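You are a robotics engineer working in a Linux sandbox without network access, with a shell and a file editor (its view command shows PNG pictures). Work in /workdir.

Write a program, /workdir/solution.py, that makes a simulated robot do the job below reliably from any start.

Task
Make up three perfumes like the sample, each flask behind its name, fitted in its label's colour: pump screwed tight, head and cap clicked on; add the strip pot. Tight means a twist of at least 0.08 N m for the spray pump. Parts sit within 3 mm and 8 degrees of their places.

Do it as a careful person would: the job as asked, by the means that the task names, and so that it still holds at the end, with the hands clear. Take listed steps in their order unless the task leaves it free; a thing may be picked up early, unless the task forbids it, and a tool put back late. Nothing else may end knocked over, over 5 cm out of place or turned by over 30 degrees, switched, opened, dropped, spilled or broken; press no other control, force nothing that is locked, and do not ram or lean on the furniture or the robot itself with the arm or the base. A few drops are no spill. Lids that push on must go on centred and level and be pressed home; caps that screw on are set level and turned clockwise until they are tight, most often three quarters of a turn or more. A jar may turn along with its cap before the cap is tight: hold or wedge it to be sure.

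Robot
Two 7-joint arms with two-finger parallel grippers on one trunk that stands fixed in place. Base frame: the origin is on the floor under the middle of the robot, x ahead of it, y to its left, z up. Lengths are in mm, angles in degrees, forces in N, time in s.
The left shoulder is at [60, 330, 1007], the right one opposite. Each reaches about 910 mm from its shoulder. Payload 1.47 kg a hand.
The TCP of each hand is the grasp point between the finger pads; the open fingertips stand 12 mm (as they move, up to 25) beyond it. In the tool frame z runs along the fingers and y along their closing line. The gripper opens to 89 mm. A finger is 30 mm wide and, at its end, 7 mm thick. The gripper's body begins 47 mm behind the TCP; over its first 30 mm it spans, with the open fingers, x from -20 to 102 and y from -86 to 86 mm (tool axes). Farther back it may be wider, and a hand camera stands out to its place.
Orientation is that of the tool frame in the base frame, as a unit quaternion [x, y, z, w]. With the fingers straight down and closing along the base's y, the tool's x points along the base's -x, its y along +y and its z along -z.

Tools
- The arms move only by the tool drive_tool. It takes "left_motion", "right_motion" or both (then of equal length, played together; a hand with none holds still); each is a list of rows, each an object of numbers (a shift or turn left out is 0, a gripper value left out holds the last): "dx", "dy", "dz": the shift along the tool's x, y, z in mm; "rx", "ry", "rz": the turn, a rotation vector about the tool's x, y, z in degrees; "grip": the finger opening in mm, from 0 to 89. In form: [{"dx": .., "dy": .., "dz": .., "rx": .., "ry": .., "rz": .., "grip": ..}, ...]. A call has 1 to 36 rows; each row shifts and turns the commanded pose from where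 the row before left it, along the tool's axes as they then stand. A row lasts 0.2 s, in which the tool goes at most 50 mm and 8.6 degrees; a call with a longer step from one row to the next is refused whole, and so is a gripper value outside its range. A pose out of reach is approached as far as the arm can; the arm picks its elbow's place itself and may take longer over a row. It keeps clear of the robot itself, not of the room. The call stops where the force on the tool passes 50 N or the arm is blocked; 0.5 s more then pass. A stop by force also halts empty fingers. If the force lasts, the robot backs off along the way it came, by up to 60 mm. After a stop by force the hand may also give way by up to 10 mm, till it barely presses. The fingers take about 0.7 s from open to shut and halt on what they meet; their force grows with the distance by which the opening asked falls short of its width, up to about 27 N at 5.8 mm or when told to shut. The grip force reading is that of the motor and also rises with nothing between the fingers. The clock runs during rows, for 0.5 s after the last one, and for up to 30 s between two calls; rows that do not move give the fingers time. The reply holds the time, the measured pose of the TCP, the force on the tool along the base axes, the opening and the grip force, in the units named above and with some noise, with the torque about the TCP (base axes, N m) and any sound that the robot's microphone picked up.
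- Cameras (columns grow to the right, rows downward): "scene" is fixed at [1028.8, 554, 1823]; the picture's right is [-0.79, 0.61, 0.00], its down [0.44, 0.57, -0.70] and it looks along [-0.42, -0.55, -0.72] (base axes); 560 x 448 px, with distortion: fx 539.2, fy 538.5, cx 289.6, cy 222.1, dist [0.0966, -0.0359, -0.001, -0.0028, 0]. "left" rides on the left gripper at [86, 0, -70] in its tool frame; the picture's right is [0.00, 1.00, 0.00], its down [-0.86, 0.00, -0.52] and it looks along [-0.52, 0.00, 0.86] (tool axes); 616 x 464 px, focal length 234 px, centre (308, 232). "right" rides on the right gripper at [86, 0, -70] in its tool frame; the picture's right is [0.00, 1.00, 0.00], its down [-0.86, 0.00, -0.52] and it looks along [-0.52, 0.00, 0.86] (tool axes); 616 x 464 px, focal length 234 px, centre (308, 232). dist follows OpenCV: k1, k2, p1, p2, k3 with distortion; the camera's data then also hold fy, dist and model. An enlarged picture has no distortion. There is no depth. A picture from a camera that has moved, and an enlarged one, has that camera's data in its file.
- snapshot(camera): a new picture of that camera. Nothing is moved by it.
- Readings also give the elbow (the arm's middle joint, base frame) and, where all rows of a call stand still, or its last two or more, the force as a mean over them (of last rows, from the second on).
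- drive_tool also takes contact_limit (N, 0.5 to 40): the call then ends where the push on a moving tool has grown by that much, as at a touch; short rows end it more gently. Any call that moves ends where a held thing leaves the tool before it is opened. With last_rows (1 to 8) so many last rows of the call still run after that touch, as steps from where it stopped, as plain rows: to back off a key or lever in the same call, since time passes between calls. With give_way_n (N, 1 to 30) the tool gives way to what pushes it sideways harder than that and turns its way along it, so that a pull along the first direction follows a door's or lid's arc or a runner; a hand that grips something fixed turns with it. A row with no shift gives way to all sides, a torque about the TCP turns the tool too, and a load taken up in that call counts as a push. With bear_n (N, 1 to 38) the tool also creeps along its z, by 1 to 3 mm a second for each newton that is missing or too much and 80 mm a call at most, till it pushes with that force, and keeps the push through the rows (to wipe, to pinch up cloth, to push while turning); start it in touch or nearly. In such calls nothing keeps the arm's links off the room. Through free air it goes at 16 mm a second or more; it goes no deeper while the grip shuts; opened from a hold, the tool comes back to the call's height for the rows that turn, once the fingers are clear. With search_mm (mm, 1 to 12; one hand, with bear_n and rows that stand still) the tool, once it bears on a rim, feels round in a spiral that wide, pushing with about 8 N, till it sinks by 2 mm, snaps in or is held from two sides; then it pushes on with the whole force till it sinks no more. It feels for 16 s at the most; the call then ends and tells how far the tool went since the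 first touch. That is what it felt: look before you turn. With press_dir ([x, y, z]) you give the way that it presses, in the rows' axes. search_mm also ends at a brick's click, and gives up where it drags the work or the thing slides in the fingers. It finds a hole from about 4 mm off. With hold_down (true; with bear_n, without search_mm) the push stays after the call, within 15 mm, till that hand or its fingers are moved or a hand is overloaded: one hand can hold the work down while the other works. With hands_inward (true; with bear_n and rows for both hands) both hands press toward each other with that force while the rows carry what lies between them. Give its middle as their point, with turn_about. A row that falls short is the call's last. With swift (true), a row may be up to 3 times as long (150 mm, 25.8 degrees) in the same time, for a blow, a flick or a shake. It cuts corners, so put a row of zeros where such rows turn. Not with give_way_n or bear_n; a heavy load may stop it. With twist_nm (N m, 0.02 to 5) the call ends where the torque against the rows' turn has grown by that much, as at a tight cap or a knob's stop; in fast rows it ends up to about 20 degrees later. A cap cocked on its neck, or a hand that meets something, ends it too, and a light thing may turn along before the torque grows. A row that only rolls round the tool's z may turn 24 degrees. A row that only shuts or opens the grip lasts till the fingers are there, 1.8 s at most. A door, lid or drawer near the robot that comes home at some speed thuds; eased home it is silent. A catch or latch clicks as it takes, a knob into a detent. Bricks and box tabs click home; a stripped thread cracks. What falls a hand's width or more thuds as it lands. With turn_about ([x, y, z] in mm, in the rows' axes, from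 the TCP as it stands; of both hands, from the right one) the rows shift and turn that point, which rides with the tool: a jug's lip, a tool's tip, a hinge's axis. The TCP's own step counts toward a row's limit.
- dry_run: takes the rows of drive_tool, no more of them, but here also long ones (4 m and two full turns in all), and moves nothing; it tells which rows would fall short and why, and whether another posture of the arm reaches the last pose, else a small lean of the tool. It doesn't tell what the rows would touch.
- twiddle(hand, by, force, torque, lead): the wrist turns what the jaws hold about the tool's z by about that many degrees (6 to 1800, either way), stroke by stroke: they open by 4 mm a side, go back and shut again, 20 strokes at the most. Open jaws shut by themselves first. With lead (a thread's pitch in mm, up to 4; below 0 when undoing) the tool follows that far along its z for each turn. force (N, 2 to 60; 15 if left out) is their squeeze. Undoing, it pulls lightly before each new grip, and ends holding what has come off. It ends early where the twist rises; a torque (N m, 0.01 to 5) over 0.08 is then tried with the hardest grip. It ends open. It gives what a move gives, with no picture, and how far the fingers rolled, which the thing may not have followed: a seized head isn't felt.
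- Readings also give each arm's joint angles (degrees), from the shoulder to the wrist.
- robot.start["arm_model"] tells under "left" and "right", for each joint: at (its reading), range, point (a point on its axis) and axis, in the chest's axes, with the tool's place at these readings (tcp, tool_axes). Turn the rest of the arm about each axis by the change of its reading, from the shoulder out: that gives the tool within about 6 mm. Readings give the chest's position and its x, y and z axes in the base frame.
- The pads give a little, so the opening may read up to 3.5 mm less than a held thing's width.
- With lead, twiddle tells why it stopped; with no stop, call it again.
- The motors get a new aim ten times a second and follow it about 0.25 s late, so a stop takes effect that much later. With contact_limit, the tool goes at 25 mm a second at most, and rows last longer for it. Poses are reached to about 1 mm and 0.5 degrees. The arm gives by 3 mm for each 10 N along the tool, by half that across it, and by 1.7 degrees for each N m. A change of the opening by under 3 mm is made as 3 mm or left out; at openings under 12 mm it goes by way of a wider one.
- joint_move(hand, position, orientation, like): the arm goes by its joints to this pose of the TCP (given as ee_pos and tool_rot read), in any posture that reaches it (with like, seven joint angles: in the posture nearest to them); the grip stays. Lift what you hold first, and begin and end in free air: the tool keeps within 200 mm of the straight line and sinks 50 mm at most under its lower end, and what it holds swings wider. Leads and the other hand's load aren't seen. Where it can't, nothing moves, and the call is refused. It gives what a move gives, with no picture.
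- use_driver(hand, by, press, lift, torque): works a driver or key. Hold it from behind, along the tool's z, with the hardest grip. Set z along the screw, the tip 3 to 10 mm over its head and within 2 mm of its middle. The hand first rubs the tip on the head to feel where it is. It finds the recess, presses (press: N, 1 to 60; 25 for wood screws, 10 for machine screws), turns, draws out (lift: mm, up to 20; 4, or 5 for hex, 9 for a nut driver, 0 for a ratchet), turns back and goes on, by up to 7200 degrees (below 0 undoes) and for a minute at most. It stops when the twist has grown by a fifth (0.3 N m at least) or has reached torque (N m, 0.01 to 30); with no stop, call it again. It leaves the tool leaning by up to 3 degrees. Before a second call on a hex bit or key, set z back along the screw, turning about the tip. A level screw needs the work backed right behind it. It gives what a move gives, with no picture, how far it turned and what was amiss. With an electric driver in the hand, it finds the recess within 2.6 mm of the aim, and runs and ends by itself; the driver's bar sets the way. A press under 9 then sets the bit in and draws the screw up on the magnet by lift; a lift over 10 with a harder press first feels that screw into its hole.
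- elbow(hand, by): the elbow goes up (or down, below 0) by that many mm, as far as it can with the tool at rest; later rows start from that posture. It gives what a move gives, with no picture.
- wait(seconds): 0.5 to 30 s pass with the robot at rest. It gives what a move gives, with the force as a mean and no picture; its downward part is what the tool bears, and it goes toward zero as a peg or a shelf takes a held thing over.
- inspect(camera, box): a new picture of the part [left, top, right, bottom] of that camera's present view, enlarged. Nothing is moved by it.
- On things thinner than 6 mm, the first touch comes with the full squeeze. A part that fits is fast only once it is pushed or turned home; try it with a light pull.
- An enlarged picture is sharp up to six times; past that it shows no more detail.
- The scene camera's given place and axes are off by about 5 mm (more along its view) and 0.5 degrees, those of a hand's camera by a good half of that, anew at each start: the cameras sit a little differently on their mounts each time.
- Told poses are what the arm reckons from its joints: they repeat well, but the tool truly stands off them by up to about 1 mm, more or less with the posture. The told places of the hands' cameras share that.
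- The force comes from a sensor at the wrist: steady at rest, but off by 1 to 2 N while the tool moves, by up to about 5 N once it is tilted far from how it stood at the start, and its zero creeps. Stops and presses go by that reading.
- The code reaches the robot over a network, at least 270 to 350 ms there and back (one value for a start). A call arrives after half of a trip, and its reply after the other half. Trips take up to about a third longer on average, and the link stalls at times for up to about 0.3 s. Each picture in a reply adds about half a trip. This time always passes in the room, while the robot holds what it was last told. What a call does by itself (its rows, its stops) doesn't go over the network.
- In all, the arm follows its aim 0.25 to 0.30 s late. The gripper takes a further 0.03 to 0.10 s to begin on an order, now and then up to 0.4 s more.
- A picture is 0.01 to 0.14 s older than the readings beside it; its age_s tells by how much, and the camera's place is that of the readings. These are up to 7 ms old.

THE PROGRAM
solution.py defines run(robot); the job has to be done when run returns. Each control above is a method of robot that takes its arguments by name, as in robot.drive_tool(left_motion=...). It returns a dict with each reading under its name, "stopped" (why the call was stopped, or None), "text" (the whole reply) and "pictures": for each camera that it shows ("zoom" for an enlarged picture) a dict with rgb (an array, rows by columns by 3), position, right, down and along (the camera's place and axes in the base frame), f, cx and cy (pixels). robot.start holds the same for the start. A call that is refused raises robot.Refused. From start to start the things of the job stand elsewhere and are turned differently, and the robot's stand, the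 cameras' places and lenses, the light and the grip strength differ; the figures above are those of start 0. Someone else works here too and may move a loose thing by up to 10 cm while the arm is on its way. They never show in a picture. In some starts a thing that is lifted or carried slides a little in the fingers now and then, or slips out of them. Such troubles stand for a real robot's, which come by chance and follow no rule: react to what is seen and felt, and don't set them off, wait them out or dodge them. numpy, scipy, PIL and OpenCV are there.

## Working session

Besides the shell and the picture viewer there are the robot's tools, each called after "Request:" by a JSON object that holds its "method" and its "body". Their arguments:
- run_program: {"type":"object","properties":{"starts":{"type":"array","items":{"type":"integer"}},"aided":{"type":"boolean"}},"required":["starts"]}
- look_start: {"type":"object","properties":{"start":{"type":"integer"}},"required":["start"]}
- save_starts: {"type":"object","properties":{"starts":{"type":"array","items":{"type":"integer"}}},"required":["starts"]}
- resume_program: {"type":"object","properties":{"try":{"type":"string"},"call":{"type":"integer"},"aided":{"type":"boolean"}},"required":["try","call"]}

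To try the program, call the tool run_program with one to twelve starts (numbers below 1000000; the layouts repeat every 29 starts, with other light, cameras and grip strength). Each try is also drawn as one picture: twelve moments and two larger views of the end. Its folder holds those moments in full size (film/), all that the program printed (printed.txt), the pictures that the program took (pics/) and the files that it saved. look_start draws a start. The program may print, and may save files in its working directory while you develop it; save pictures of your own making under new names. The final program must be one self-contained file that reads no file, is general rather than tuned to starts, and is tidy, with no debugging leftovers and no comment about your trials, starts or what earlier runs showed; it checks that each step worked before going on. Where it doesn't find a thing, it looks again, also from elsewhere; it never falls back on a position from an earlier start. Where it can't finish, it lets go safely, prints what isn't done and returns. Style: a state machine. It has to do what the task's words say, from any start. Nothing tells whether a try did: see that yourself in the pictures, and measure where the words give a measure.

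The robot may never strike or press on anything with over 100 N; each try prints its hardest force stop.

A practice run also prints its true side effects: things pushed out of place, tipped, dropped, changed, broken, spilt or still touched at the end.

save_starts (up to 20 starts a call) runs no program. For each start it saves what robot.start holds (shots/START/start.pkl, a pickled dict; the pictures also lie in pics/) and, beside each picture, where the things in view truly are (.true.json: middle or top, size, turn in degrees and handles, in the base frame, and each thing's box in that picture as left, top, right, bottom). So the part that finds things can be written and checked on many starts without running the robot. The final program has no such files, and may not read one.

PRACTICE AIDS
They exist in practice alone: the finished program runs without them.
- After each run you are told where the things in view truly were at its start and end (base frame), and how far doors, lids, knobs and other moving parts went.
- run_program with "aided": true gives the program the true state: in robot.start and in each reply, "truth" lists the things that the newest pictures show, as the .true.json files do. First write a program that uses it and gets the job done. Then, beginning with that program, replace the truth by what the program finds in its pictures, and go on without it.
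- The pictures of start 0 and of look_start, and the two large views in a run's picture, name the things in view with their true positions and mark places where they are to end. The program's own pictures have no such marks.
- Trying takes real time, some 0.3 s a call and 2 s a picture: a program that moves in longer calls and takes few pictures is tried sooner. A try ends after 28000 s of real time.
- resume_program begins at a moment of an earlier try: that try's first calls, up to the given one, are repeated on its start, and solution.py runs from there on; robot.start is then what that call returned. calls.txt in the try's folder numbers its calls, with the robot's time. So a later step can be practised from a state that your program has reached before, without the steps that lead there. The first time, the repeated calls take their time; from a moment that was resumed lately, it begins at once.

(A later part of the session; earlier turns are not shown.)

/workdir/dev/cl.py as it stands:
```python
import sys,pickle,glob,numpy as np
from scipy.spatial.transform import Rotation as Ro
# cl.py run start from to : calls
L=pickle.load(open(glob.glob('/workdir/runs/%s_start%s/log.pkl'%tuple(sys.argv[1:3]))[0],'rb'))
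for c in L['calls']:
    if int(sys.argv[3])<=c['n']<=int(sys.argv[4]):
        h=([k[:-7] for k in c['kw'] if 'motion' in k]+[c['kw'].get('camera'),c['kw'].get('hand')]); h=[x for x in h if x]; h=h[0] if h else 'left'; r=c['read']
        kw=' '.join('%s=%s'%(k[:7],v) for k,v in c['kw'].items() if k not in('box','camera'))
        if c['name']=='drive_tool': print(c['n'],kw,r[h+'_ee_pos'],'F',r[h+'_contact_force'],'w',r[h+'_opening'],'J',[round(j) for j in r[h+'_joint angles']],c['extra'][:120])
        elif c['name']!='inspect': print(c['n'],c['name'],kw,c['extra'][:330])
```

```bash
cd /workdir/dev; sed -n 333,362p p7_job.py; cat p1_arm.py
```

```text
    def choose(self):
        """Takes up the next step: flasks, pumps, heads, caps, and then the pot; of each kind, the farthest first."""
        ready = [step for step in self.steps if step.ready]
        if not ready:
            return State.INSPECT
        self.step = min(ready, key=lambda step: (step.rank, step.tries, -step.distance))
        self.step.tries += 1
        self.part = self.step.part
        return State.LOOK if self.part.pose else State.SCAN

    def look(self):
        """Takes a close look at the part: where exactly it is, and which way round."""
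        part = self.part
        if not self.face(part.pose.p, Z, part):
            part.pose, part.decoys = None, part.decoys + [part.pose.p]
            raise Trouble(f"no camera gets to the {part.name}")
        self.views = [self.close_up(part, part.pose)]
        if part.kind in ("head", "cap") and not self.step.placed:
            part.pose = self.site.stance_at(part, self.views, part.pose)
        if part.kind in ("head", "cap") and not part.standing:
            for axis in (part.pose.R[:, 2], -part.pose.R[:, 2]):
                if self.face(part.pose.p + axis * part.shape.half[2], unit(axis + Z), part):
                    self.views.append(self.close_up(part, part.pose))
        score, pose = self.site.settle(part, self.views, part.pose)
        note("look", part, score, pose.p - part.pose.p, pose)
        placed = part is self.step.part and self.step.placed
        if 0.25 < score < 0.93 and (part.misses or self.step.tries > 1) and not (placed and self.step.before):
            score, pose = self.look_around(pose)
        # On its flask, a part is seen against another of the same colour.

# ---------------------------------------------------------------- the arms

CAMERA = Pose(vec(86, 0, -70), np.array([[0, -0.856, -0.517], [1, 0, 0], [0, -0.517, 0.856]]))
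SHOULDERS = {"left": vec(60, 330, 1007), "right": vec(60, -330, 1007)}
UPPER_ARM, FOREARM, WRIST_OFFSET, HAND_LENGTH = 297.7, 351.2, 76.0, 247.0
OPEN = 88.0
EASY_JOINTS = [0, 20, 0, 100, 0, 80, 0]


def fingertip(opening):
    """How far the fingertips stand beyond the TCP; they swing on 55 mm links."""
    return math.sqrt(55.0 ** 2 - (opening / 2 - 9.0) ** 2) - 29.9


def hand_boxes(opening):
    """The fingers, the knuckles and the body of the hand as boxes in the tool frame."""
    half, tip = opening / 2, fingertip(opening)

    def pair(*boxes):
        return [np.array(box, float) * (1, side, 1) for box in boxes for side in (1, -1)]

    fingers = pair(((-15.5, half, tip - 10), (15.5, half + 7, tip)),
                   ((-15.5, half, tip - 44), (15.5, half + 13, tip - 10)))
    knuckles = pair(((-16, half - 4, tip - 56), (16, half + 22, tip - 44)),
                    ((-16, half - 12, tip - 66), (16, half + 38, tip - 54)),
                    ((-10, 40, tip - 100), (10, max(half + 44, 60), tip - 64)))
    body = np.array([((-24, -52, -75), (24, 52, -47)), ((-64, -20, -122), (-38, 20, -76)),
                     ((38, -17, -100), (107, 17, -58)), ((-38, -52, -190), (38, 52, -75)),
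                     ((-55, -55, -300), (55, 55, -190))], float)
    return fingers, knuckles, list(body)


@lru_cache(maxsize=None)
def hand_points(opening):
    """Points on the fingers' edges, and on the surface of the rest of the hand."""
    def sampled(boxes, spacing, faces):
        points = []
        for low, high in boxes:
            axes = [np.linspace(a, b, math.ceil(abs(b - a) / spacing) + 1) for a, b in zip(low, high)]
            grid = np.array(list(itertools.product(*axes)))
            points.append(grid[((grid == low) | (grid == high)).sum(1) >= faces])
        return np.vstack(points).astype(np.float32)

    fingers, knuckles, body = hand_boxes(opening)
    rest = [sampled(knuckles, 13, 2), sampled(body[:3], 13, 1), sampled(body[3:], 24, 1)]
    return sampled(fingers, 6, 2), np.vstack(rest)


class Arm:
    """One arm with its gripper and camera."""

    def __init__(self, robot, name, readings):
        self.robot, self.name, self.readings = robot, name, readings
        self.shoulder = SHOULDERS[name]
        self.side = np.sign(self.shoulder[1])
        self.mount, self.white = np.zeros(6), np.full(3, 170.0)
        self.bias, self.clicked = np.zeros(3), False
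        self.aim = self.pose
        model = robot.start["arm_model"][name]
        self.roll_sign = -np.sign(np.dot(model["axis"][6], np.array(model["tool_axes"])[2]))

    def read(self, what):
        return np.array(self.readings[f"{self.name}_{what}"], float)

    @property
    def pose(self):
        return Pose(self.read("ee_pos"), Rotation.from_quat(self.read("tool_rot")).as_matrix())

    @property
    def opening(self):
        return float(self.read("opening"))

    # -- what the arm can do

    @property
    def wound(self):
        """Whether the shoulder's joints have turned far against each other, toward their ends."""
        joints = self.read("joint angles")
        return abs(joints[2]) > 60 or joints[1] < -55

    def bearing(self, pose):
        """Direction from the shoulder to the wrist."""
        return heading(pose.p - HAND_LENGTH * pose.R[:, 2] - self.shoulder)

    def roll(self, pose):
        """How far the camera side is turned from the arm's own direction."""
        return wrap(swing_twist(pose.R)[1] - self.bearing(pose))

    def strain(self, p, R):
        """For TCP poses, a cost that grows toward the end of the reach and the wrist's limits."""
        along = R[..., 2]
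        flange = p - HAND_LENGTH * along - self.shoulder
        forearm = unit(flange)
        for _ in range(3):
            aside = unit(forearm - dot(forearm, along)[..., None] * along)
            line = flange - WRIST_OFFSET * aside
            span, level = np.linalg.norm(line, axis=-1), unit(np.cross(Z, line))
            cosine = (span ** 2 + FOREARM ** 2 - UPPER_ARM ** 2) / (2 * span * FOREARM)
            dip = np.arccos(np.minimum(cosine, 1.0))[..., None] + math.radians(12.7)
            forearm = np.cos(dip) * unit(line) + np.sin(dip) * np.cross(level, unit(line))
        slack = UPPER_ARM + FOREARM - span
        swivel = abs(np.degrees(np.arctan2(dot(along, level), dot(along, np.cross(level, forearm)))))
        bend, roll = angle_between(forearm, along), angle_between(aside, R[..., 0])
        excess = ((45 - slack) / 12, (28 - bend) / 12, (swivel - 60) / 30, (roll - 90) / 40)
        cost = sum(np.maximum(e, 0) ** 2 for e in excess)
        return np.where((slack < 10) | (span < 250) | (roll > 155) | (swivel > 140), np.inf, cost)

    # -- paths

    def between(self, a, b, step, turn=8.4, roll=None):
        """Poses from a to b, turning the way that the last joint allows."""
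        (swing_a, yaw_a), (swing_b, _) = swing_twist(a.R), swing_twist(b.R)
        roll_a = self.roll(a) if roll is None else roll + wrap(self.roll(a) - roll)
        spin = self.roll(b) - roll_a + wrap(self.bearing(b) - self.bearing(a))
        sweep = math.hypot(spin, np.linalg.norm(swing_b - swing_a)) * 1.05
        count = max(1, math.ceil(np.linalg.norm(b.p - a.p) / step), math.ceil(sweep / turn))
        while True:
            poses = [Pose(a.p + t * (b.p - a.p),
                          rot(swing_a + t * (swing_b - swing_a)) @ tool_axes(yaw_a + t * spin, 0))
                     for t in np.arange(count + 1) / count]
            if all(np.linalg.norm(rotvec(u.R.T @ v.R)) <= turn for u, v in zip(poses, poses[1:])):
                return poses[1:]
            count += 1

    def route(self, goals, step, turn=8.4):
        """Poses from the present aim through the goals."""
        joints = self.read("joint angles")
        roll = self.roll_sign * (joints[6] + joints[4] * math.cos(math.radians(joints[5])))
        poses = [self.aim]
        for goal in goals:
            poses += self.between(poses[-1], goal, step, turn, roll if len(poses) == 1 else None)
        return poses[1:]

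    def rows(self, poses):
        steps = [a.inverse() @ b for a, b in zip([self.aim] + poses, poses)]
        names = ("dx", "dy", "dz", "rx", "ry", "rz")
        return [dict(zip(names, map(float, np.r_[s.p, rotvec(s.R)]))) for s in steps]

    def can_follow(self, goals):
        rows = self.rows(self.route(goals, step=300.0, turn=30.0))
        try:
            return "every row is in reach" in self.robot.dry_run(**{f"{self.name}_motion": rows})["text"]
        except self.robot.Refused:
            return False

    # -- moving

    def drive(self, rows, **options):
        """Runs the rows and listens for a click; returns why the arm was stopped, if it was."""
        self.readings.update(self.robot.drive_tool(**{f"{self.name}_motion": rows}, **options))
        self.clicked |= any(sound in self.readings["text"] for sound in ("snap", "click"))
        return self.readings["stopped"]

    def follow(self, poses, opening=None, **options):
        """Drives through the poses; returns why the arm was stopped, if it was."""
        for first in range(0, len(poses), 36):
            part = poses[first:first + 36]
            rows = self.rows(part)
            if opening is not None:
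                rows[0]["grip"] = float(opening)
            stopped = self.drive(rows, **options)
            astray = np.linalg.norm(self.pose.p - part[-1].p) > 2.5 or self.pose.turn_to(part[-1]) > 1.2
            self.aim = self.pose if stopped or astray else part[-1]
            if stopped:
                return stopped
        return None

    def go(self, *goals, step=35.0, opening=None):
        """Moves through free air, with a pause at each corner, and checks that the hand got there."""
        poses = []
        for pose in self.route(goals, step):
            poses += [pose] * (1 + any(np.allclose(pose.p, goal.p) for goal in goals[:-1]))
        stopped = self.follow(poses, opening)
        if not stopped and self.aim is not poses[-1] and np.linalg.norm(self.pose.p - goals[-1].p) < 30:
            stopped = self.follow(self.route(goals[-1:], step))
        if stopped:
            raise Trouble(f"the {self.name} hand was stopped: {stopped}")
        if np.linalg.norm(self.pose.p - goals[-1].p) > 4 or self.pose.turn_to(goals[-1]) > 3:
            raise Trouble(f"the {self.name} hand fell short of its goal")

    def swing_to(self, goal):
        """Goes to the goal by the joints, into an easy posture; tells if it can."""
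        place = dict(position=goal.p.tolist(), orientation=Rotation.from_matrix(goal.R).as_quat().tolist())
        try:
            self.readings.update(self.robot.joint_move(hand=self.name, like=EASY_JOINTS, **place))
        except self.robot.Refused:
            return False
        self.aim = self.pose
        note("swing", self.name, self.read("joint angles"), self.pose.p - goal.p)
        return True

    def feel(self, goal, limit, step=2.5):
        """Moves toward the goal till the hand meets something; tells if it did."""
        stopped = self.follow(self.route([goal], step), contact_limit=limit)
        if stopped and "force" not in stopped:
            raise Trouble(f"the {self.name} hand was stopped: {stopped}")
        return bool(stopped)

    def press(self, force, floor):
        """Pushes straight down till a click, that force or that height, and eases off.

        The arm gives under load, so each push also takes back the hand's drift to the side.
        Returns the force and the height that it got to.
        """
        line, tare = self.pose, self.read("contact_force")[2]
        for _ in range(30):
            load, height = self.read("contact_force")[2] - tare, self.pose.p[2]
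            if self.clicked or load > force or height < floor:
                break
            aim = Pose(self.aim.p + (line.p - self.pose.p) * (1, 1, 0) - 2.5 * Z, line.R @ self.pose.R.T @ self.aim.R)
            stopped = self.drive(self.rows([aim]))
            self.aim = self.pose if stopped else aim
            if stopped:
                break
        self.go(Pose(vec(*line.p[:2], self.pose.p[2] + 0.3), line.R))
        note("press", load, self.clicked)
        return load, height

    def grip(self, opening):
        self.drive([{"grip": float(opening)}])
        return self.opening

    def weigh(self):
        """What the hand bears at rest, by the wrist's sensor."""
        self.readings.update(self.robot.wait(seconds=2.5))
        return -self.read("contact_force")[2]

    # -- looking

    def picture(self, centre, zoom):
        """An enlarged picture around a pixel of the camera's view."""
        half = vec(308, 232) / zoom
        centre = np.clip(centre, half, vec(616, 464) - half)
        box = [int(round(v)) for v in np.r_[centre - half, centre + half]]
        reply = self.robot.inspect(camera=self.name, box=box)
        return View(reply["pictures"]["zoom"], self.pose, self.opening, self.mount, self.white)

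    def look_at(self, point, radius):
        """A picture that shows a ball of that radius around the point."""
        q = (self.pose @ CAMERA).inverse()(point)
        zoom = np.clip(q[2] ** 2 / (radius * np.linalg.norm(q)), 1.05, 6)
        return self.picture(vec(308, 232) + 234 * q[:2] / q[2], zoom)


def viewpoint(point, distance, yaw, lean, above=0.0):
    """The TCP pose that shows the point this many degrees above the picture's middle."""
    R = tool_axes(yaw, lean)
    sight = CAMERA.R @ unit(vec(0, -math.tan(math.radians(above)), 1))
    return Pose(point - R @ (CAMERA.p + distance * sight), R)
```

```bash
cd /workdir/dev; cat aside.py dbg.py t49.py; cat no.py; grep -n "def set" -A48 v47/p7_job.py | head -90; grep -n "def set" -A40 final_v44.txt | sed -n 1,120p
```

```text
def inject(job):
    # aims each pump a little aside, so that it comes to rest on the neck's rim
    import random
    rng=random.Random(int(abs(job.readings['left_ee_pos'][0]*10+job.readings['right_ee_pos'][1]*1000))); f=job.carry
    def carry():
        if job.part.kind=='pump' and job.move.final:
            g=job.goal(); d=rot(Z*rng.uniform(0,360))@X*rng.uniform(1.0,1.9)-Z*rng.choice([0,0,3.5])
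            job.held=job.held.shifted(d@g.R); note('TILTED','',d[2])
        return f()
    job.carry=carry
    g=job.choose
    def choose():
        s=g()
        return State.FINISH if job.step.rank>1 else s
    job.choose=choose

import pickle, time, traceback
LOG=[]; NOTES=[]; CALLS=[]
class Spy:
    def __init__(s,robot):
        s.r=robot; s.start=robot.start; s.Refused=robot.Refused; s.last=robot.start; s.n=0
    def __getattr__(s,name):
        def call(**kw):
            s.n+=1
            r=getattr(s.r,name)(**kw)
            if 'time_s' in r and 'left_ee_pos' in r: s.last=r
            read={k:v for k,v in s.last.items() if k not in('pictures','text','truth','arm_model')}
            extra=' | '.join(l for l in r['text'].split('\n') if not l.startswith(('left','right','chest','time_s')))
            if name=='dry_run': extra=r['text']
            CALLS.append(dict(n=s.n,name=name,kw={k:(len(v) if 'motion' in k else v) for k,v in kw.items()},read=read,extra=extra[:400],state=STATE[0],
                aims={a.name:(a.aim.p,a.aim.R) for a in JOB[0].arms} if JOB else None))
            if r.get('pictures'):
                pic=dict(list(r['pictures'].values())[0]); pic['jpg']=cv2.imencode('.jpg',pic.pop('rgb')[...,::-1],[cv2.IMWRITE_JPEG_QUALITY,97,cv2.IMWRITE_JPEG_SAMPLING_FACTOR,cv2.IMWRITE_JPEG_SAMPLING_FACTOR_444])[1]
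                a=[a for a in JOB[0].arms if a.name==kw.get('camera')]
                LOG.append(dict(n=s.n,tag=STATE[0],hand=kw.get('camera'),pic=pic,truth=r.get('truth'),read=read))
            return r
        return call
STATE=['']; JOB=[]
def plain(v):
    if isinstance(v,Pose): return ('pose',v.p,v.R)
    if isinstance(v,Part): return v.name
    if isinstance(v,Plan):
        f=lambda h:'%d/%d'%(angle_between(h.R[:,2],-Z),v.arm.roll(h))
        return '%s%.1f %s>%s w%d%s'%(v.arm.name[0],v.cost,f(v.start@v.grasp),f(v.goal@v.grasp),v.width,'' if v.final else ' REST')
    return v
def note(*a):
    NOTES.append((JOB[0].robot.n,len(LOG)-1)+tuple(plain(v) for v in a))
def run(robot):
    job=Job(Spy(robot)); JOB.append(job)
    for st in State:
        f=getattr(job,st.name.lower(),None)
        if f:
            def g(f=f,st=st):
                STATE[0]=st.name.lower()+' '+(job.part.name if job.part else '')
                try: return f()
                except (Trouble,robot.Refused) as e:
                    note('TROUBLE',st.name,str(e)); print('[%d]'%job.robot.n,end=' '); raise
            setattr(job,st.name.lower(),g)
    if 'inject' in globals(): inject(job)
    try: job.run()
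    except Exception: print(traceback.format_exc()[-900:])
    print('calls',job.robot.n,'t',job.readings['time_s'],'cpu %.0f'%time.process_time())
    s=job.site
    pickle.dump(dict(log=LOG,notes=NOTES,calls=CALLS,cal={a.name:(a.mount,a.white,a.bias) for a in job.arms},
        site=s and dict(stand=plain(s.stand),board=plain(s.board),parts=[(p.kind,p.paint,p.name,plain(p.pose)) for p in s.parts])),open('log.pkl','wb'))
import pickle,sys,glob,numpy as np
for d in sorted(glob.glob('/workdir/runs/%s_start*'%sys.argv[1])):
    L=pickle.load(open(d+'/log.pkl','rb')); print('==',d[-3:]); line=None; cnt=0
    for n in L['notes']:
        k=n[2]
        if k=='plan' and 'pump' in n[3]:
            if line and cnt<5: print(line[:420]); cnt+=1
            line='%d %s %s:'%(n[0],n[3],n[5])
        elif line and k=='TILTED': line+=' T%.0f'%n[4]
        elif line and k=='set' and 'pump' in n[3]: line+=' %d:%.0f'%(n[4],n[5][2])
        elif line and k=='nudged': line+='>%.0f'%n[4]
        elif line and k=='weighed': line+=' W%.1f'%n[3]
        elif line and k=='sighted': line+=' S(%.0f,%.0f)'%tuple(n[3][:2])
        elif line and k=='TROUBLE': line+=' !'+n[3]
    if cnt<5: print(line[:420])
import sys,pickle,glob,numpy as np
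# nt.py run start [filters]: print notes
def fmt(v):
    if isinstance(v,tuple): return ''
    if isinstance(v,np.ndarray): return '['+' '.join('%.1f'%x if abs(v).max()>0.6 else '%.2f'%x for x in v)+']'
    if isinstance(v,(float,np.floating)): return '%.2f'%v
    return str(v)[:70]
for d in sorted(glob.glob('/workdir/runs/%s_start%s'%(sys.argv[1],sys.argv[2]))):
    L=pickle.load(open(d+'/log.pkl','rb')); print('==',d[-8:])
    for n in L['notes']:
        s='%d/%d '%n[:2]+' '.join(fmt(v) for v in n[2:])
        if len(sys.argv)<4 or any(f in s for f in sys.argv[3:]): print(s)
416:    def set(self):
417-        """Lowers the part till it touches; where it does not go in, tries again a little aside."""
418-        arm, part = self.arm, self.part
419-        arm.clicked = False
420-        if self.move.final:
421-            part.hints = [self.step.entry, self.step.seat]
422-        for attempt in range(14):
423-            goal = self.goal().shifted(rot(Z * 137.5 * attempt) @ X * 0.9 * math.sqrt(attempt))
424-            arm.go(self.hover(goal, arm.opening))
425-            touched = arm.feel(goal.shifted(-20 * Z), TOUCH)
426-            if not self.holding():
427-                raise Trouble(f"the {part.name} has left the fingers")
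428-            note("set", part, attempt, arm.pose.p - goal.p)
429-            if not touched:
430-                break
431-            if arm.pose.p[2] - goal.p[2] < 8 and (not self.move.final or self.engages(goal.p[2], attempt)):
432-                return State.RELEASE
433-            self.lift()
434-        for flask in self.step.below[:1]:
435-            flask.done = False
436-        raise Trouble(f"the {part.name} does not go to its place")
437-
438-    def engages(self, level, attempt):
439-        """Presses a fitting on that has touched; tells if it is on far enough to let go of it."""
440-        arm, step = self.arm, self.step
441-        if step.clicks:
442-            arm.press(PRESS_IN_GRIP, level - step.travel - 1.5)
443-            note("pressed", self.part, arm.clicked, arm.pose.p[2] - level)
444-            return arm.clicked or level - arm.pose.p[2] > 0.35 * step.travel
445-        if self.part.kind == "pump" and arm.pose.p[2] - level > 2:
446-            arm.press(TOUCH + 2, level + 1)
447-            note("nudged", self.part, arm.pose.p[2] - level)
448-            return arm.pose.p[2] - level < 2.5 or attempt > 4
449-        return True
450-
451-    def release(self):
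452-        """Lets go of the part and lifts the hand clear."""
453-        self.part.pose, self.part.misses, self.held = self.move.goal, [], None
454-        self.step.turned = 0.0
455-        self.arm.grip(self.move.opening)
456-        self.lift()
457-        if not self.move.final:
458-            return State.CHOOSE
459-        self.step.fast = self.step.clicks and self.arm.clicked
460-        return self.step.finishing()
461-
462-    # -- making a part fast
463-
464-    def screw(self):
901:    def settle(self, part, views, pose):
902-        """The exact pose and likeness of a part that rests near this pose."""
903-        if abs(pose.R[2, 2]) < 0.7 or not part.shape.round:
904-            shifts = plan_points(Pose(np.zeros(3)), *[np.arange(-4.5, 5, 1.5)] * 2).reshape(-1, 3)
905-            poses = [Pose(pose.p, rot(Z * yaw) @ pose.R) for yaw in range(-16, 17, 4)]
906-            scores = np.array([part.likeness(views, p, shifts, 1.5) for p in poses])
907-            k, n = np.unravel_index(scores.argmax(), scores.shape)
908-            pose = poses[k].shifted(shifts[n])
909-        pose = part.fitted(views, pose, vec(8, 8, 0.2, 0.2, 0.2, 10), (3, 2, 1))
910-        return part.likeness(views, pose)[0], pose
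911-
912-    def stance_at(self, part, views, pose):
913-        """Of this pose and the other ways to rest at its place, the one whose outline fits most sharply."""
914-        foot = vec(*pose.p[:2], self.height(self.ground, pose.p))
915-        others = [Pose(foot + Z * lift, rot(Z * yaw) @ axes)
916-                  for axes, lift, period in self.stances(part) for yaw in range(0, period, 30)]
917-        poses = [self.settle(part, views, rough)[1] for rough in [pose] + others]
918-        return max(poses, key=lambda exact: part.likeness(views, exact, slack=0.4)[0])
919-
920-    def astray(self, point):
921-        """How unlikely a place is for a part, by its distance from the board."""
922-        outside = abs(self.board.inverse()(point)[:2]) - vec(*BOARD_SIZE) / 2
923-        return np.clip(outside.max() / 300, 0, 0.25)
924-
925-    def search(self, parts, views):
926-        """Looks for these parts; each gets its best place that no other has, or None."""
927-        for view in views:
928-            view.hide_behind(self.tops)
929-        offers = []
930-        for part in parts:
931-            rough = [(score, pose) for score, pose in self.candidates(part, views)
932-                     if all(np.linalg.norm(pose.p - decoy) > 12 for decoy in part.decoys)]
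933-            poses = [pose for score, pose in rough[:6] if score > 0.7 * rough[0][0]]
934-            offers += [(*self.settle(part, views, pose), part) for pose in part.hints + poses]
935-            part.pose = None
936-        for score, pose, part in sorted(offers, key=lambda offer: self.astray(offer[1].p) - offer[0]):
937-            taken = any(np.linalg.norm(other.pose.p - pose.p) < 0.8 * (other.shape.half[0] + part.shape.half[0])
938-                        for other in self.parts if other.pose and (other.paint != part.paint or not other.hints))
939-            if score > 0.5 and not taken and part.pose is None:
940-                part.pose = pose
941-        for part in parts:
--
1619:    def set(self):
1620-        """Lowers the part till it touches; where it does not go in, tries again a little aside."""
1621-        arm, part = self.arm, self.part
1622-        if self.move.final:
1623-            part.hints = [self.step.entry, self.step.seat]
1624-        for attempt in range(14):
1625-            goal = self.goal().shifted(rot(Z * 137.5 * attempt) @ X * 0.9 * math.sqrt(attempt))
1626-            arm.go(self.hover(goal, arm.opening))
1627-            touched = arm.feel(goal.shifted(-20 * Z), TOUCH)
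1628-            if not self.holding():
1629-                raise Trouble(f"the {part.name} has left the fingers")
1630-            if not touched:
1631-                break
1632-            if arm.pose.p[2] - goal.p[2] < 8 and (not self.move.final or self.engages(goal.p[2], attempt)):
1633-                return State.RELEASE
1634-            self.lift()
1635-        for flask in self.step.below[:1]:
1636-            flask.done = False
1637-        raise Trouble(f"the {part.name} does not go to its place")
1638-
1639-    def engages(self, level, attempt):
1640-        """Presses a fitting on that has touched; tells if it is on far enough to let go of it."""
1641-        arm, step = self.arm, self.step
1642-        if step.clicks:
1643-            step.fast = arm.press(PRESS_IN_GRIP, level - step.travel - 1.5)
1644-            return step.fast or level - arm.pose.p[2] > 0.35 * step.travel
1645-        if self.part.kind == "pump" and arm.pose.p[2] - level > 2:
1646-            arm.press(TOUCH + 2, level + 1)
1647-            return arm.pose.p[2] - level < 2.5 or attempt > 4
1648-        return True
1649-
1650-    def release(self):
1651-        """Lets go of the part and lifts the hand clear."""
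1652-        self.part.pose, self.part.misses, self.held = self.move.goal, [], None
1653-        self.step.turned = 0.0
1654-        self.arm.grip(self.move.opening)
1655-        self.lift()
1656-        return self.step.finishing() if self.move.final else State.CHOOSE
1657-
1658-    # -- making a part fast
1659-
```

```bash
cd /workdir/dev; ls ../runs | sed 's/_start.*//' | sort -u | tr '\n' ' '; for r in 045 041 040 039; do echo "#### $r"; python3 t49.py $r 2>&1 | cut -c1-260; done
```

```text
002 004 005 006 007 008 009 010 011 012 013 014 015 016 017 018 019 020 021 022 023 024 030 031 032 033 034 035 036 037 038 039 040 041 042 043 044 045 #### 045
== 236
133 gold pump r3.5 0/29>0/-79 w21: T0 0:3>0
200 black pump r3.4 0/-67>0/-29 w21: T-4 0:-4
265 red pump r15.5 12/95>12/20 w17 REST: 12:0
284 red pump l7.1 9/-9>80/90 w21: T0 80:6>1
== 238
133 gold pump r3.5 0/21>0/-4 w21: T0 0:0
196 black pump r18.9 12/63>12/20 w17 REST: 12:-0
214 red pump r15.9 24/-96>23/-9 w17 REST: 24:2
235 red pump l7.9 9/128>80/90 w21: T0 80:0
298 black pump l8.4 9/-9>80/86 w21: T0 80:3>2
== 260
172 gold pump r5.0 20/32>20/-45 w21: T-4 20:-3
236 black pump l4.3 9/-72>10/-21 w21: T0 10:13 W0.1 S(12,0) 12:46 W0.3 S(8,0) 8:4>4>-0
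323 red pump r3.4 0/72>0/-31 w21: T-4 0:-3
== 262
123 gold pump r5.0 20/39>20/-39 w21: T-4 20:1
184 black pump r15.5 12/57>0/-82 w17 REST: 0:-0
203 red pump r3.6 0/-72>0/-56 w21: T0 0:4>-0
274 black pump r8.3 9/6>80/-83 w21: T0 80:-1
== 265
122 gold pump r3.6 0/-5>0/-4 w21: T-4 0:-3
183 black pump r3.4 0/-51>0/-29 w21: T-4 0:-0
245 red pump r15.0 24/-79>23/98 w17 REST: 24:-1
266 red pump l7.1 9/-92>80/90 w21: T-4 80:1
== 267
126 gold pump r3.5 0/52>0/-64 w21: T0 0:-0
191 black pump r23.5 12/64>12/20 w17 REST: 12:-0
208 red pump r19.0 12/-100>23/-10 w17 REST: 24:-0
227 red pump l8.1 9/133>80/90 w21: T-4 80:3>-1
293 black pump l8.4 9/-7>80/86 w21: T0 80:6>5>4 W0.5 S(51,-2) 62:15 W0.1 S(51,-2) 62:15 W0.1 S(51,-2) 62:15 W0.2 S(49,8) 60:16 W0.7 S(51,2) 62:15 W0.3 S(51,-2) 62:15 W-0.1 S(51,0) 62:16 W0.1 S(51,-2) 62:14 W0.2 S(51,2) 62:17 W0.2 S(51,0) 62:15 W0.2 S(51,2) 62:
#### 041
== 242
123 gold pump r4.3 10/3>9/-40 w21: T11 3:36 S(11,0) 11:0
194 black pump r3.4 0/43>0/-33 w21: T-18 18:34 S(-0,0) 0:-0
264 red pump r3.4 0/-72>0/-28 w21: T-8 8:37 S(-0,-0) 0:4>0
== 245
143 gold pump r4.3 10/35>9/21 w21: T11 3:36 S(9,0) 9:0
209 black pump r3.4 0/40>0/-19 w21: T-20 20:12 S(-4,0) 4:4>0
278 red pump r3.4 0/73>0/-13 w21: T-8 9:36 S(0,0) 0:4>0
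== 248
136 gold pump r4.3 10/34>9/49 w21: T-22 32:32 S(8,0) 8:3>0
207 black pump r3.4 0/89>0/-23 w21: T-17 17:9 S(-7,-0) 7:49 S(-17,-0) !SET
277 red pump r3.4 0/-76>0/-17 w21: T-20 21:10 S(-1,-0) 1:-2
== 250
130 gold pump r3.4 0/27>0/-30 w21: T8 8:47 S(-2,0) 2:4>-0
204 black pump r3.4 0/-3>0/-25 w21: T-20 20:9 S(0,0) 0:0
270 red pump r3.4 0/-19>0/-19 w21: T11 11:36 S(-1,0) 1:3>1
== 254
129 gold pump r5.0 20/-23>20/-16 w21: T-19 39:10 S(18,0) 19:48 S(18,0) 19:2>1
234 black pump r5.0 20/-39>20/-28 w21: T-13 33:36 S(20,0) 21:4>0
323 red pump r4.3 9/-54>9/-21 w21: T-18 28:9 S(4,-0) 4:-0
== 260
131 gold pump r5.0 20/32>20/-45 w21: T12 8:35 S(19,0) 20:4>-0
205 black pump r4.3 9/49>10/-39 w21: T-19 29:8 S(7,0) 7:4>-0
281 red pump r3.4 0/84>0/-31 w21: T12 12:36 S(-1,0) 1:3>0
#### 040
== 241
128 gold pump r3.4 0/-81>0/-30 w21:
179 black pump r3.4 0/-17>0/-25 w21:
230 red pump r3.4 0/71>0/-19 w21:
== 243
126 gold pump r5.0 20/29>20/-16 w21:
176 black pump r5.0 20/39>20/-28 w21:
227 red pump r4.3 9/-82>9/-21 w21:
== 248
136 gold pump r4.3 10/32>9/-30 w21:
186 black pump r3.4 0/-83>0/-23 w21:
237 red pump r3.4 0/-17>0/-17 w21:
== 250
128 gold pump r3.4 0/-19>0/-30 w21:
178 black pump r3.4 0/23>0/-25 w21:
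232 red pump r3.4 0/-64>0/-19 w21:
== 254
128 gold pump r5.0 20/10>20/-16 w21:
179 black pump r5.0 20/-70>20/-28 w21:
230 red pump r4.4 9/-58>9/-21 w21:
== 260
132 gold pump r5.0 20/-37>20/-45 w21:
184 black pump l4.3 10/40>9/-21 w21:
241 red pump r3.4 0/86>0/-31 w21:
#### 039
== 241
192 gold pump r3.4 0/-47>0/-30 w21: T9 9:47 9:37 9:37 9:37 9:36 16:10 16:9 16:9 16:12 16:9 2:36 2:36 2:36 2:36 2:36 5:0
314 black pump r3.4 0/83>0/-25 w21: T-8 8:36 8:46 8:47 8:36 8:4>4 1:-0
390 red pump r3.4 0/40>0/-19 w21: T-13 13:36 13:36 13:36 13:36 13:36 6:47 6:47 6:48 6:48 6:4>0
== 242
122 gold pump r4.2 10/-27>9/-40 w21: T-11 21:37 21:47 21:36 21:36 21:47 14:0
200 black pump r3.4 0/43>0/-33 w21: T-17 17:8 17:11 17:9 17:9 17:13 10:12 10:11 10:9 10:9 10:12 24:9 24:11 24:10 24:10 24:11 3:11 3:10 3:11 3:8 3:10 31:10 31:9 31:9 31:8 31:9 4:10 4:13 4:9 4:8 4:11 38:11 38:9 38:9 38:9 38:9 !SET
386 red pump r3.4 0/77>0/-28 w21: T8 8:37 8:47 8:47 8:47 8:36 15:10 15:9 15:11 15:12 15:9 1:47 1:37 1:37 1:47 1:36 22:12 !SET !RECOVER !RECOVER !RECOVER
== 243
253 gold pump r5.0 20/37>19/-16 w21: T-17 37:12 37:15 37:11 37:9 37:14 30:14 30:11 30:11 30:9 30:17 44:9 44:11 44:11 44:10 44:12 23:35 23:35 23:35 23:35 23:36 51:9 51:9 51:9 51:8>8 51:10 16:47 16:47 16:47 16:47 16:47 58:8 58:8 58:9 58:8 58:9 !SET
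450 black pump r5.0 20/40>19/-28 w21: T-12 32:35 32:35 32:35 32:35 32:36 25:4>-0
541 red pump r4.3 10/69>9/-21 w21: T-8 18:47 18:47 18:47 18:47 18:4>4 11:3>-0
636 gold pump r5.7 29/-61>29/52 w21: !PICK
678 gold pump r6.2 30/118>29/127 w21: !PICK
== 245
253 gold pump r4.3 10/-41>9/-87 w21: T-12 23:35 23:35 23:35 23:35 23:35 16:37 16:45 16:34 16:45 16:45 30:30 30:26 30:7>7 30:8>8 30:7>7 9:30 9:30 9:29 9:29 9:28 37:4>4 37:6>6 37:5>4 37:5>4 37:5>6 2:29 2:29 2:29 2:30 2:29 44:4>4 44:5>5 44:5>5 44:5>4 44:5>5 !SET
488 black pump r3.4 0/-65>0/-19 w21: T-8 8:47 8:47 8:47 8:47 8:4>3 1:13 1:13 1:13 1:13 1:13 15:12 15:12 15:12 15:12 15:12 6:12 6:12 6:12 6:12 6:13 22:12 22:12 22:14 22:12 22:12 13:13 13:13 13:13 13:13 13:12 29:12 29:12 29:12 29:13 29:12 !SET
690 red pump r3.4 0/-46>0/-13 w21: T16 16:9 16:8>6 16:10 16:13 16:6>6 9:16 9:14 9:13 9:13 9:6>6 2:17 2:13 2:12 2:12 2:6>6 5:16 5:15 5:17 5:17 5:7>5 !SET !CARRY
1064 gold pump r4.3 10/2>9/52 w21: !PICK
1103 black pump l6.7 30/-132>59/-69 w21: 60:14 60:14 60:14 60:14 60:14 53:15 53:15 53:15 53:15 53:15 67:15 67:15 67:15 67:15 67:15 46:14 46:14 46:14 46:14 46:14 74:16 74:16 74:16 74:16 74:16 39:13 39:13 39:13 39:13 39:13 81:15 81:15 81:15 81:15 81:15 !SET !PIC
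== 248
135 gold pump r4.3 10/32>9/-30 w21: T12 2:35 2:35 2:35 2:34 2:8 5:33 5:34 5:34 5:34 5:33 12:45 12:45 12:45 12:45 12:35 19:-2
262 black pump r3.4 0/-44>0/-23 w21: T-9 9:36 9:47 9:36 9:36 9:46 2:-0
396 red pump r3.4 0/-47>0/-17 w21: T-18 18:9 18:13 18:9 18:9 18:13 11:8 11:10 11:9 11:9 11:13 25:8>8 25:10 25:9 25:9 25:10 4:12 4:11 4:11 4:8 4:18 32:6>6 32:6>6 32:6>6 32:6>6 32:6>6 3:32 3:32 3:32 3:32 3:43 39:6>5 39:5>5 39:4>4 39:4>4 39:5>4 !SET
== 250
191 gold pump r3.4 0/-32>0/-30 w21: T17 !CARRY
236 black pump r3.4 0/-18>0/-25 w21: T13 13:35 13:35 13:35 13:35 13:35 20:11 20:9 20:13 20:12 20:8 6:37 6:35 6:34 6:34 6:8>9 1:36 1:35 1:35 1:36 1:35 8:47 8:47 8:47 8:47 8:36 !SET
393 red pump r3.4 0/-77>0/-19 w21: T-10 !CARRY
436 red pump r13.1 12/-23>12/-73 w17 REST: 12:0
486 gold pump r3.4 0/-68>0/14 w21: 0:0
== 254
130 gold pump r5.0 20/-42>20/-16 w21: T-7 27:46 27:2
275 black pump r5.0 9/73>9/4 w21: T-15 25:35 25:35 25:35 25:35 25:35 18:47 18:47 18:47 18:36 18:4>3 32:14 32:14 32:14 32:14 32:14 11:14 11:14 11:14 11:14 11:14 39:15 39:15 39:15 39:15 39:14 4:14 4:14 4:14 4:14 4:15 46:15 46:15 46:15 46:14 46:15 !SET
508 red pump r4.2 10/-3>9/10 w21: T-6 16:47 16:47 16:47 16:36 16:46 9:0 !PICK
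== 260
195 gold pump r5.0 20/-32>20/-45 w21: T17 !CARRY
244 black pump l4.3 9/38>9/-53 w21: T16 6:35 6:34 6:34 6:34 6:33 13:16 13:18 13:15 13:10 13:11 1:24 1:17 1:29 1:13 1:19 20:9 20:8 20:9 20:9 20:9 8:32 8:32 8:32 8:17 8:21 27:12 27:8 27:8 27:8 27:9 15:33 15:33 15:33 15:33 15:33 !SET
432 red pump r3.4 0/27>0/-32 w21: T8 8:37 8:37 8:47 8:47 8:36 15:8 15:8 15:9 15:8 1:47 1:47 1:37 1:47 1:35 6:-1
551 gold pump r20.6 24/145>0/-59 w17 REST: 0:-1
572 black pump l3.7 0/-66>0/54 w21: 0:4>4 0:4>4 0:4>4 0:4>4 0:4>4 7:5>5 7:5>5 7:4>5 7:4>4 7:4>5 7:3>4 7:3>3 !SCREW
```

```bash
cd /workdir/dev; python3 cl.py 045 267 296 322 | cut -c1-260; python3 no.py 045 267 nudged 'set black' press weighed | head -14; for r in 034 036 042 043 044; do echo "#### $r"; python3 t49.py $r 2>&1 | grep -E "==|[0-9]>[-0-9]+( |$|>)" | grep -E "w21:.*[0-9]>" | cut -c1-200; done
```

```text
297 left_mo=1 [603.4, 134.3, 799.8] F [-0.2, 0.0, 0.1] w 21.2 J [12, 40, 11, 88, -9, 63, -2] 
298 dry_run left_mo=6 every row is in reach
299 left_mo=20 [588.5, -36.9, 914.3] F [-0.2, 0.0, -0.4] w 21.2 J [63, 41, -10, 94, -81, 75, 134] 
300 left_mo=1 [588.5, -37.0, 914.3] F [-0.1, 0.2, -0.3] w 21.2 J [63, 41, -10, 94, -81, 75, 134] 
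301 wait seconds=2.5 
302 left_mo=33 contact=4.0 [588.6, -36.0, 857.7] F [0.0, -0.1, 0.6] w 21.2 J [63, 48, -10, 92, -82, 74, 138] stopped in row 26 (left hand): the force on the tool changed by as much as was asked; the commanded pose now lies on the
303 left_mo=1 [588.6, -36.6, 858.0] F [-2.1, 1.8, 5.3] w 21.2 J [63, 48, -10, 92, -82, 75, 138] 
304 left_mo=1 [588.4, -36.5, 857.7] F [-3.5, 2.0, 8.3] w 21.2 J [63, 48, -10, 92, -81, 75, 139] 
305 left_mo=1 [588.0, -37.0, 857.6] F [-0.2, 0.2, 1.2] w 21.2 J [63, 48, -10, 92, -81, 75, 138] 
306 left_mo=5 contact=4.0 [587.7, -36.2, 856.4] F [-2.4, 0.7, -1.6] w 21.2 J [63, 48, -10, 92, -81, 74, 138] stopped in row 3 (left hand): the force on the tool changed by as much as was asked; the commanded pose now lies on the 
307 left_mo=4 [587.7, -37.1, 914.6] F [-0.3, -0.1, -1.0] w 21.2 J [63, 41, -10, 94, -81, 75, 134] 
308 wait seconds=2.5 
309 wait seconds=2.5 
310 left_mo=3 [487.3, -37.9, 930.1] F [-0.1, -0.1, -0.4] w 21.2 J [71, 32, -6, 107, -77, 84, 138] 
312 left_mo=2 [537.3, -37.6, 930.1] F [-0.1, -0.6, -1.2] w 21.2 J [67, 35, -8, 101, -80, 80, 135] 
314 left_mo=2 [588.1, -37.1, 929.9] F [-0.3, -0.6, -0.7] w 21.2 J [63, 40, -10, 94, -81, 76, 132] 
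316 dry_run left_mo=2 every row is in reach
317 left_mo=3 [590.7, -35.6, 921.1] F [-0.1, -0.1, -0.8] w 21.2 J [56, 34, -5, 94, -69, 66, 120] 
318 wait seconds=2.5 
319 left_mo=33 contact=4.0 [591.6, -35.2, 873.1] F [0.7, 0.3, 0.6] w 21.2 J [56, 39, -6, 94, -71, 64, 125] stopped in row 22 (left hand): the force on the tool changed by as much as was asked; the commanded pose now lies on the
320 left_mo=4 [591.2, -34.9, 918.7] F [-0.4, -0.2, -1.1] w 21.2 J [56, 34, -5, 94, -69, 66, 120] 
321 wait seconds=2.5 
322 left_mo=3 [490.9, -35.4, 934.5] F [0.0, -0.1, -0.4] w 21.2 J [63, 24, -2, 107, -67, 74, 126] 
== start267
200/36 set black pump 12 [-1.2 0.1 -0.0]
239/42 press 2.90 False
239/42 nudged red pump -1.14
302/45 set black pump 80 [1.9 0.8 5.6]
305/45 press 7.70 False
305/45 nudged black pump 5.47
306/45 nudged black pump 4.27
308/45 weighed 0.50
319/48 set black pump 62 [1.4 -0.7 14.9]
321/48 weighed 0.10
331/51 set black pump 62 [0.9 -0.0 14.9]
333/51 weighed 0.10
343/54 set black pump 62 [0.6 0.2 15.1]
#### 034
125 gold pump r5.0 20/5>20/-16 w21: 0:3>0
188 black pump r4.4 9/73>9/46 w21: 0:3>1
242 red pump r3.4 0/-49>0/-19 w21: 0:4>4 1:4>0
123 gold pump r4.3 10/2>9/-40 w21: 0:4>0
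186 black pump r3.4 0/-31>0/-33 w21: 0:4>-0
251 red pump r3.4 0/-73>0/-28 w21: 0:4>4 1:0
123 gold pump r5.0 20/12>20/-16 w21: 0:4>0
205 black pump r5.0 20/-65>20/-28 w21: 0:5>-0
253 red pump r3.4 0/74>0/-13 w21: 0:3>-1 !CARRY
122 gold pump r5.0 20/36>20/-45 w21: 0:3>-0
125 gold pump r3.5 0/25>0/55 w21: 0:3>0
251 red pump r3.4 0/-55>0/-23 w21: 0:4>5 1:-0 !CARRY
126 gold pump r4.4 10/24>10/-18 w21: 0:4>0
191 black pump r4.3 10/-70>10/-75 w21: 0:4>-0
250 red pump r3.4 0/-72>0/-22 w21: 0:4>0
#### 036
188 black pump r3.4 0/55>0/-25 w21: 0:3>1
135 gold pump r4.3 10/8>9/-18 w21: 0:4>-1
258 red pump r3.4 0/-52>0/-22 w21: 0:4>-0
122 gold pump r5.0 20/33>20/-45 w21: 0:4>0
187 black pump r4.3 9/37>9/-23 w21: 0:4>-0
171 gold pump r4.2 10/20>9/23 w21: 0:4>0
212 black pump r5.0 20/-71>20/-28 w21: 0:35 1:7>7 2:7>7 3:8>8 4:7>6 5:7>7 !SCREW
123 gold pump r5.0 20/9>20/-39 w21: 0:4>2
126 gold pump r5.0 20/20>20/-39 w21: 0:4>0
210 red pump r3.4 0/-26>0/-23 w21: 0:4>-0
187 black pump r3.4 0/-22>0/-29 w21: 0:4>0
252 red pump r3.4 0/-55>0/-23 w21: 0:5>0
125 gold pump r5.0 20/32>20/-45 w21: 0:4>0
255 red pump r3.4 0/86>0/-31 w21: 0:2>-1 !SET !RECOVER !PUSH !SET !SET !CARRY !SET !SET !SET !SET !SET !SET !SET !SET !SET !SET !SET
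#### 042
126 gold pump r5.0 20/9>20/-16 w21: 20:5>0
233 gold pump r5.0 20/-32>20/-45 w21: 20:5>5 20:1
303 black pump r4.5 10/15>9/-38 w21: 10:4>0
369 red pump r3.4 0/56>0/-32 w21: 0:4>1
123 gold pump r5.0 20/19>20/-39 w21: 20:5>4 20:4>0
269 black pump r8.3 9/6>80/-83 w21: 80:6>3
128 gold pump r5.0 20/14>20/-29 w21: 20:4>1
232 black pump r4.3 9/-68>9/-7 w21: 10:4>3 10:-1
312 red pump r4.3 10/-19>9/-1 w21: 10:3>0 !PICK
186 black pump r4.4 9/81>9/-32 w21: 10:4>0
254 red pump r3.6 0/-88>0/-41 w21: 0:4>1
269 red pump l7.1 9/-91>80/90 w21: 80:7>4 S(55,4) 74:19 S(55,4) 74:19 S(56,2) 76:18 S(56,0) 76:18 S(56,2) 78:17 S(55,4) 74:18 S(56,0) 76:18 S(55,4) 76:16 S(56,0) 78:18 S(56,0) 76:18 S(56,0) 78:17 S(55
123 gold pump r4.3 10/2>9/23 w21: 10:4>-0
187 black pump r3.4 0/79>0/-33 w21: 0:3>-2
220 red pump l8.1 9/133>80/90 w21: 80:6>5 S(51,0) 62:16 S(56,0) 76:15 S(51,-2) 62:15 S(56,0) 78:16 S(51,0) 62:15 S(56,0) 76:15 S(51,0) 62:16 S(56,0) 78:2
367 black pump l8.4 9/-7>80/86 w21: 80:6>6 S(51,-2) 62:14 S(51,2) 62:15 S(51,-0) 62:14 S(51,-0) 62:15 S(51,-2) 62:14 S(50,-0) 60:16 S(51,-0) 62:15 S(51,-0) 62:14 S(51,-0) 62:15 S(51,-2) 62:14 S(51,0) 
123 gold pump r5.0 20/-12>20/-39 w21: 20:4>-0
253 red pump r3.6 0/17>0/-10 w21: 0:5>-0
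452 red pump r3.4 0/7>0/-19 w21: 0:4>0
#### 043
350 red pump r3.4 0/79>0/-23 w21: 0:4>4>3 W-0.1 0:3>1
441 red pump r9.7 9/96>80/-79 w21: 80:5>3>1
372 gold pump l7.0 9/-104>80/-111 w21: 80:4>1 !PICK
273 red pump r3.6 0/-56>0/-86 w21: 0:5>2
511 gold pump r5.0 20/-19>20/-29 w21: 20:5>1
674 red pump r4.3 9/-68>9/-17 w21: 10:4>0
745 black pump r9.3 9/-41>80/-73 w21: 80:3>0 W0.1
350 black pump r4.3 10/74>9/-32 w21: 10:4>0
335 black pump r3.4 0/61>0/-29 w21: 0:4>4>0
429 gold pump r6.7 10/96>80/-102 w21: 80:4>0
334 black pump r3.4 0/-32>0/-33 w21: 0:3>1
399 red pump r3.4 0/59>0/-28 w21: 0:3>2 W0.0
#### 044
307 gold pump r5.0 20/32>20/-29 w21: 20:4>1
171 gold pump r3.6 0/65>0/-34 w21: 0:4>0
312 black pump r8.9 9/47>80/-84 w21: 80:4>-0
293 gold pump r3.4 0/39>0/-30 w21: 0:4>0
432 red pump r3.4 0/-4>0/-19 w21: 0:4>-0
```

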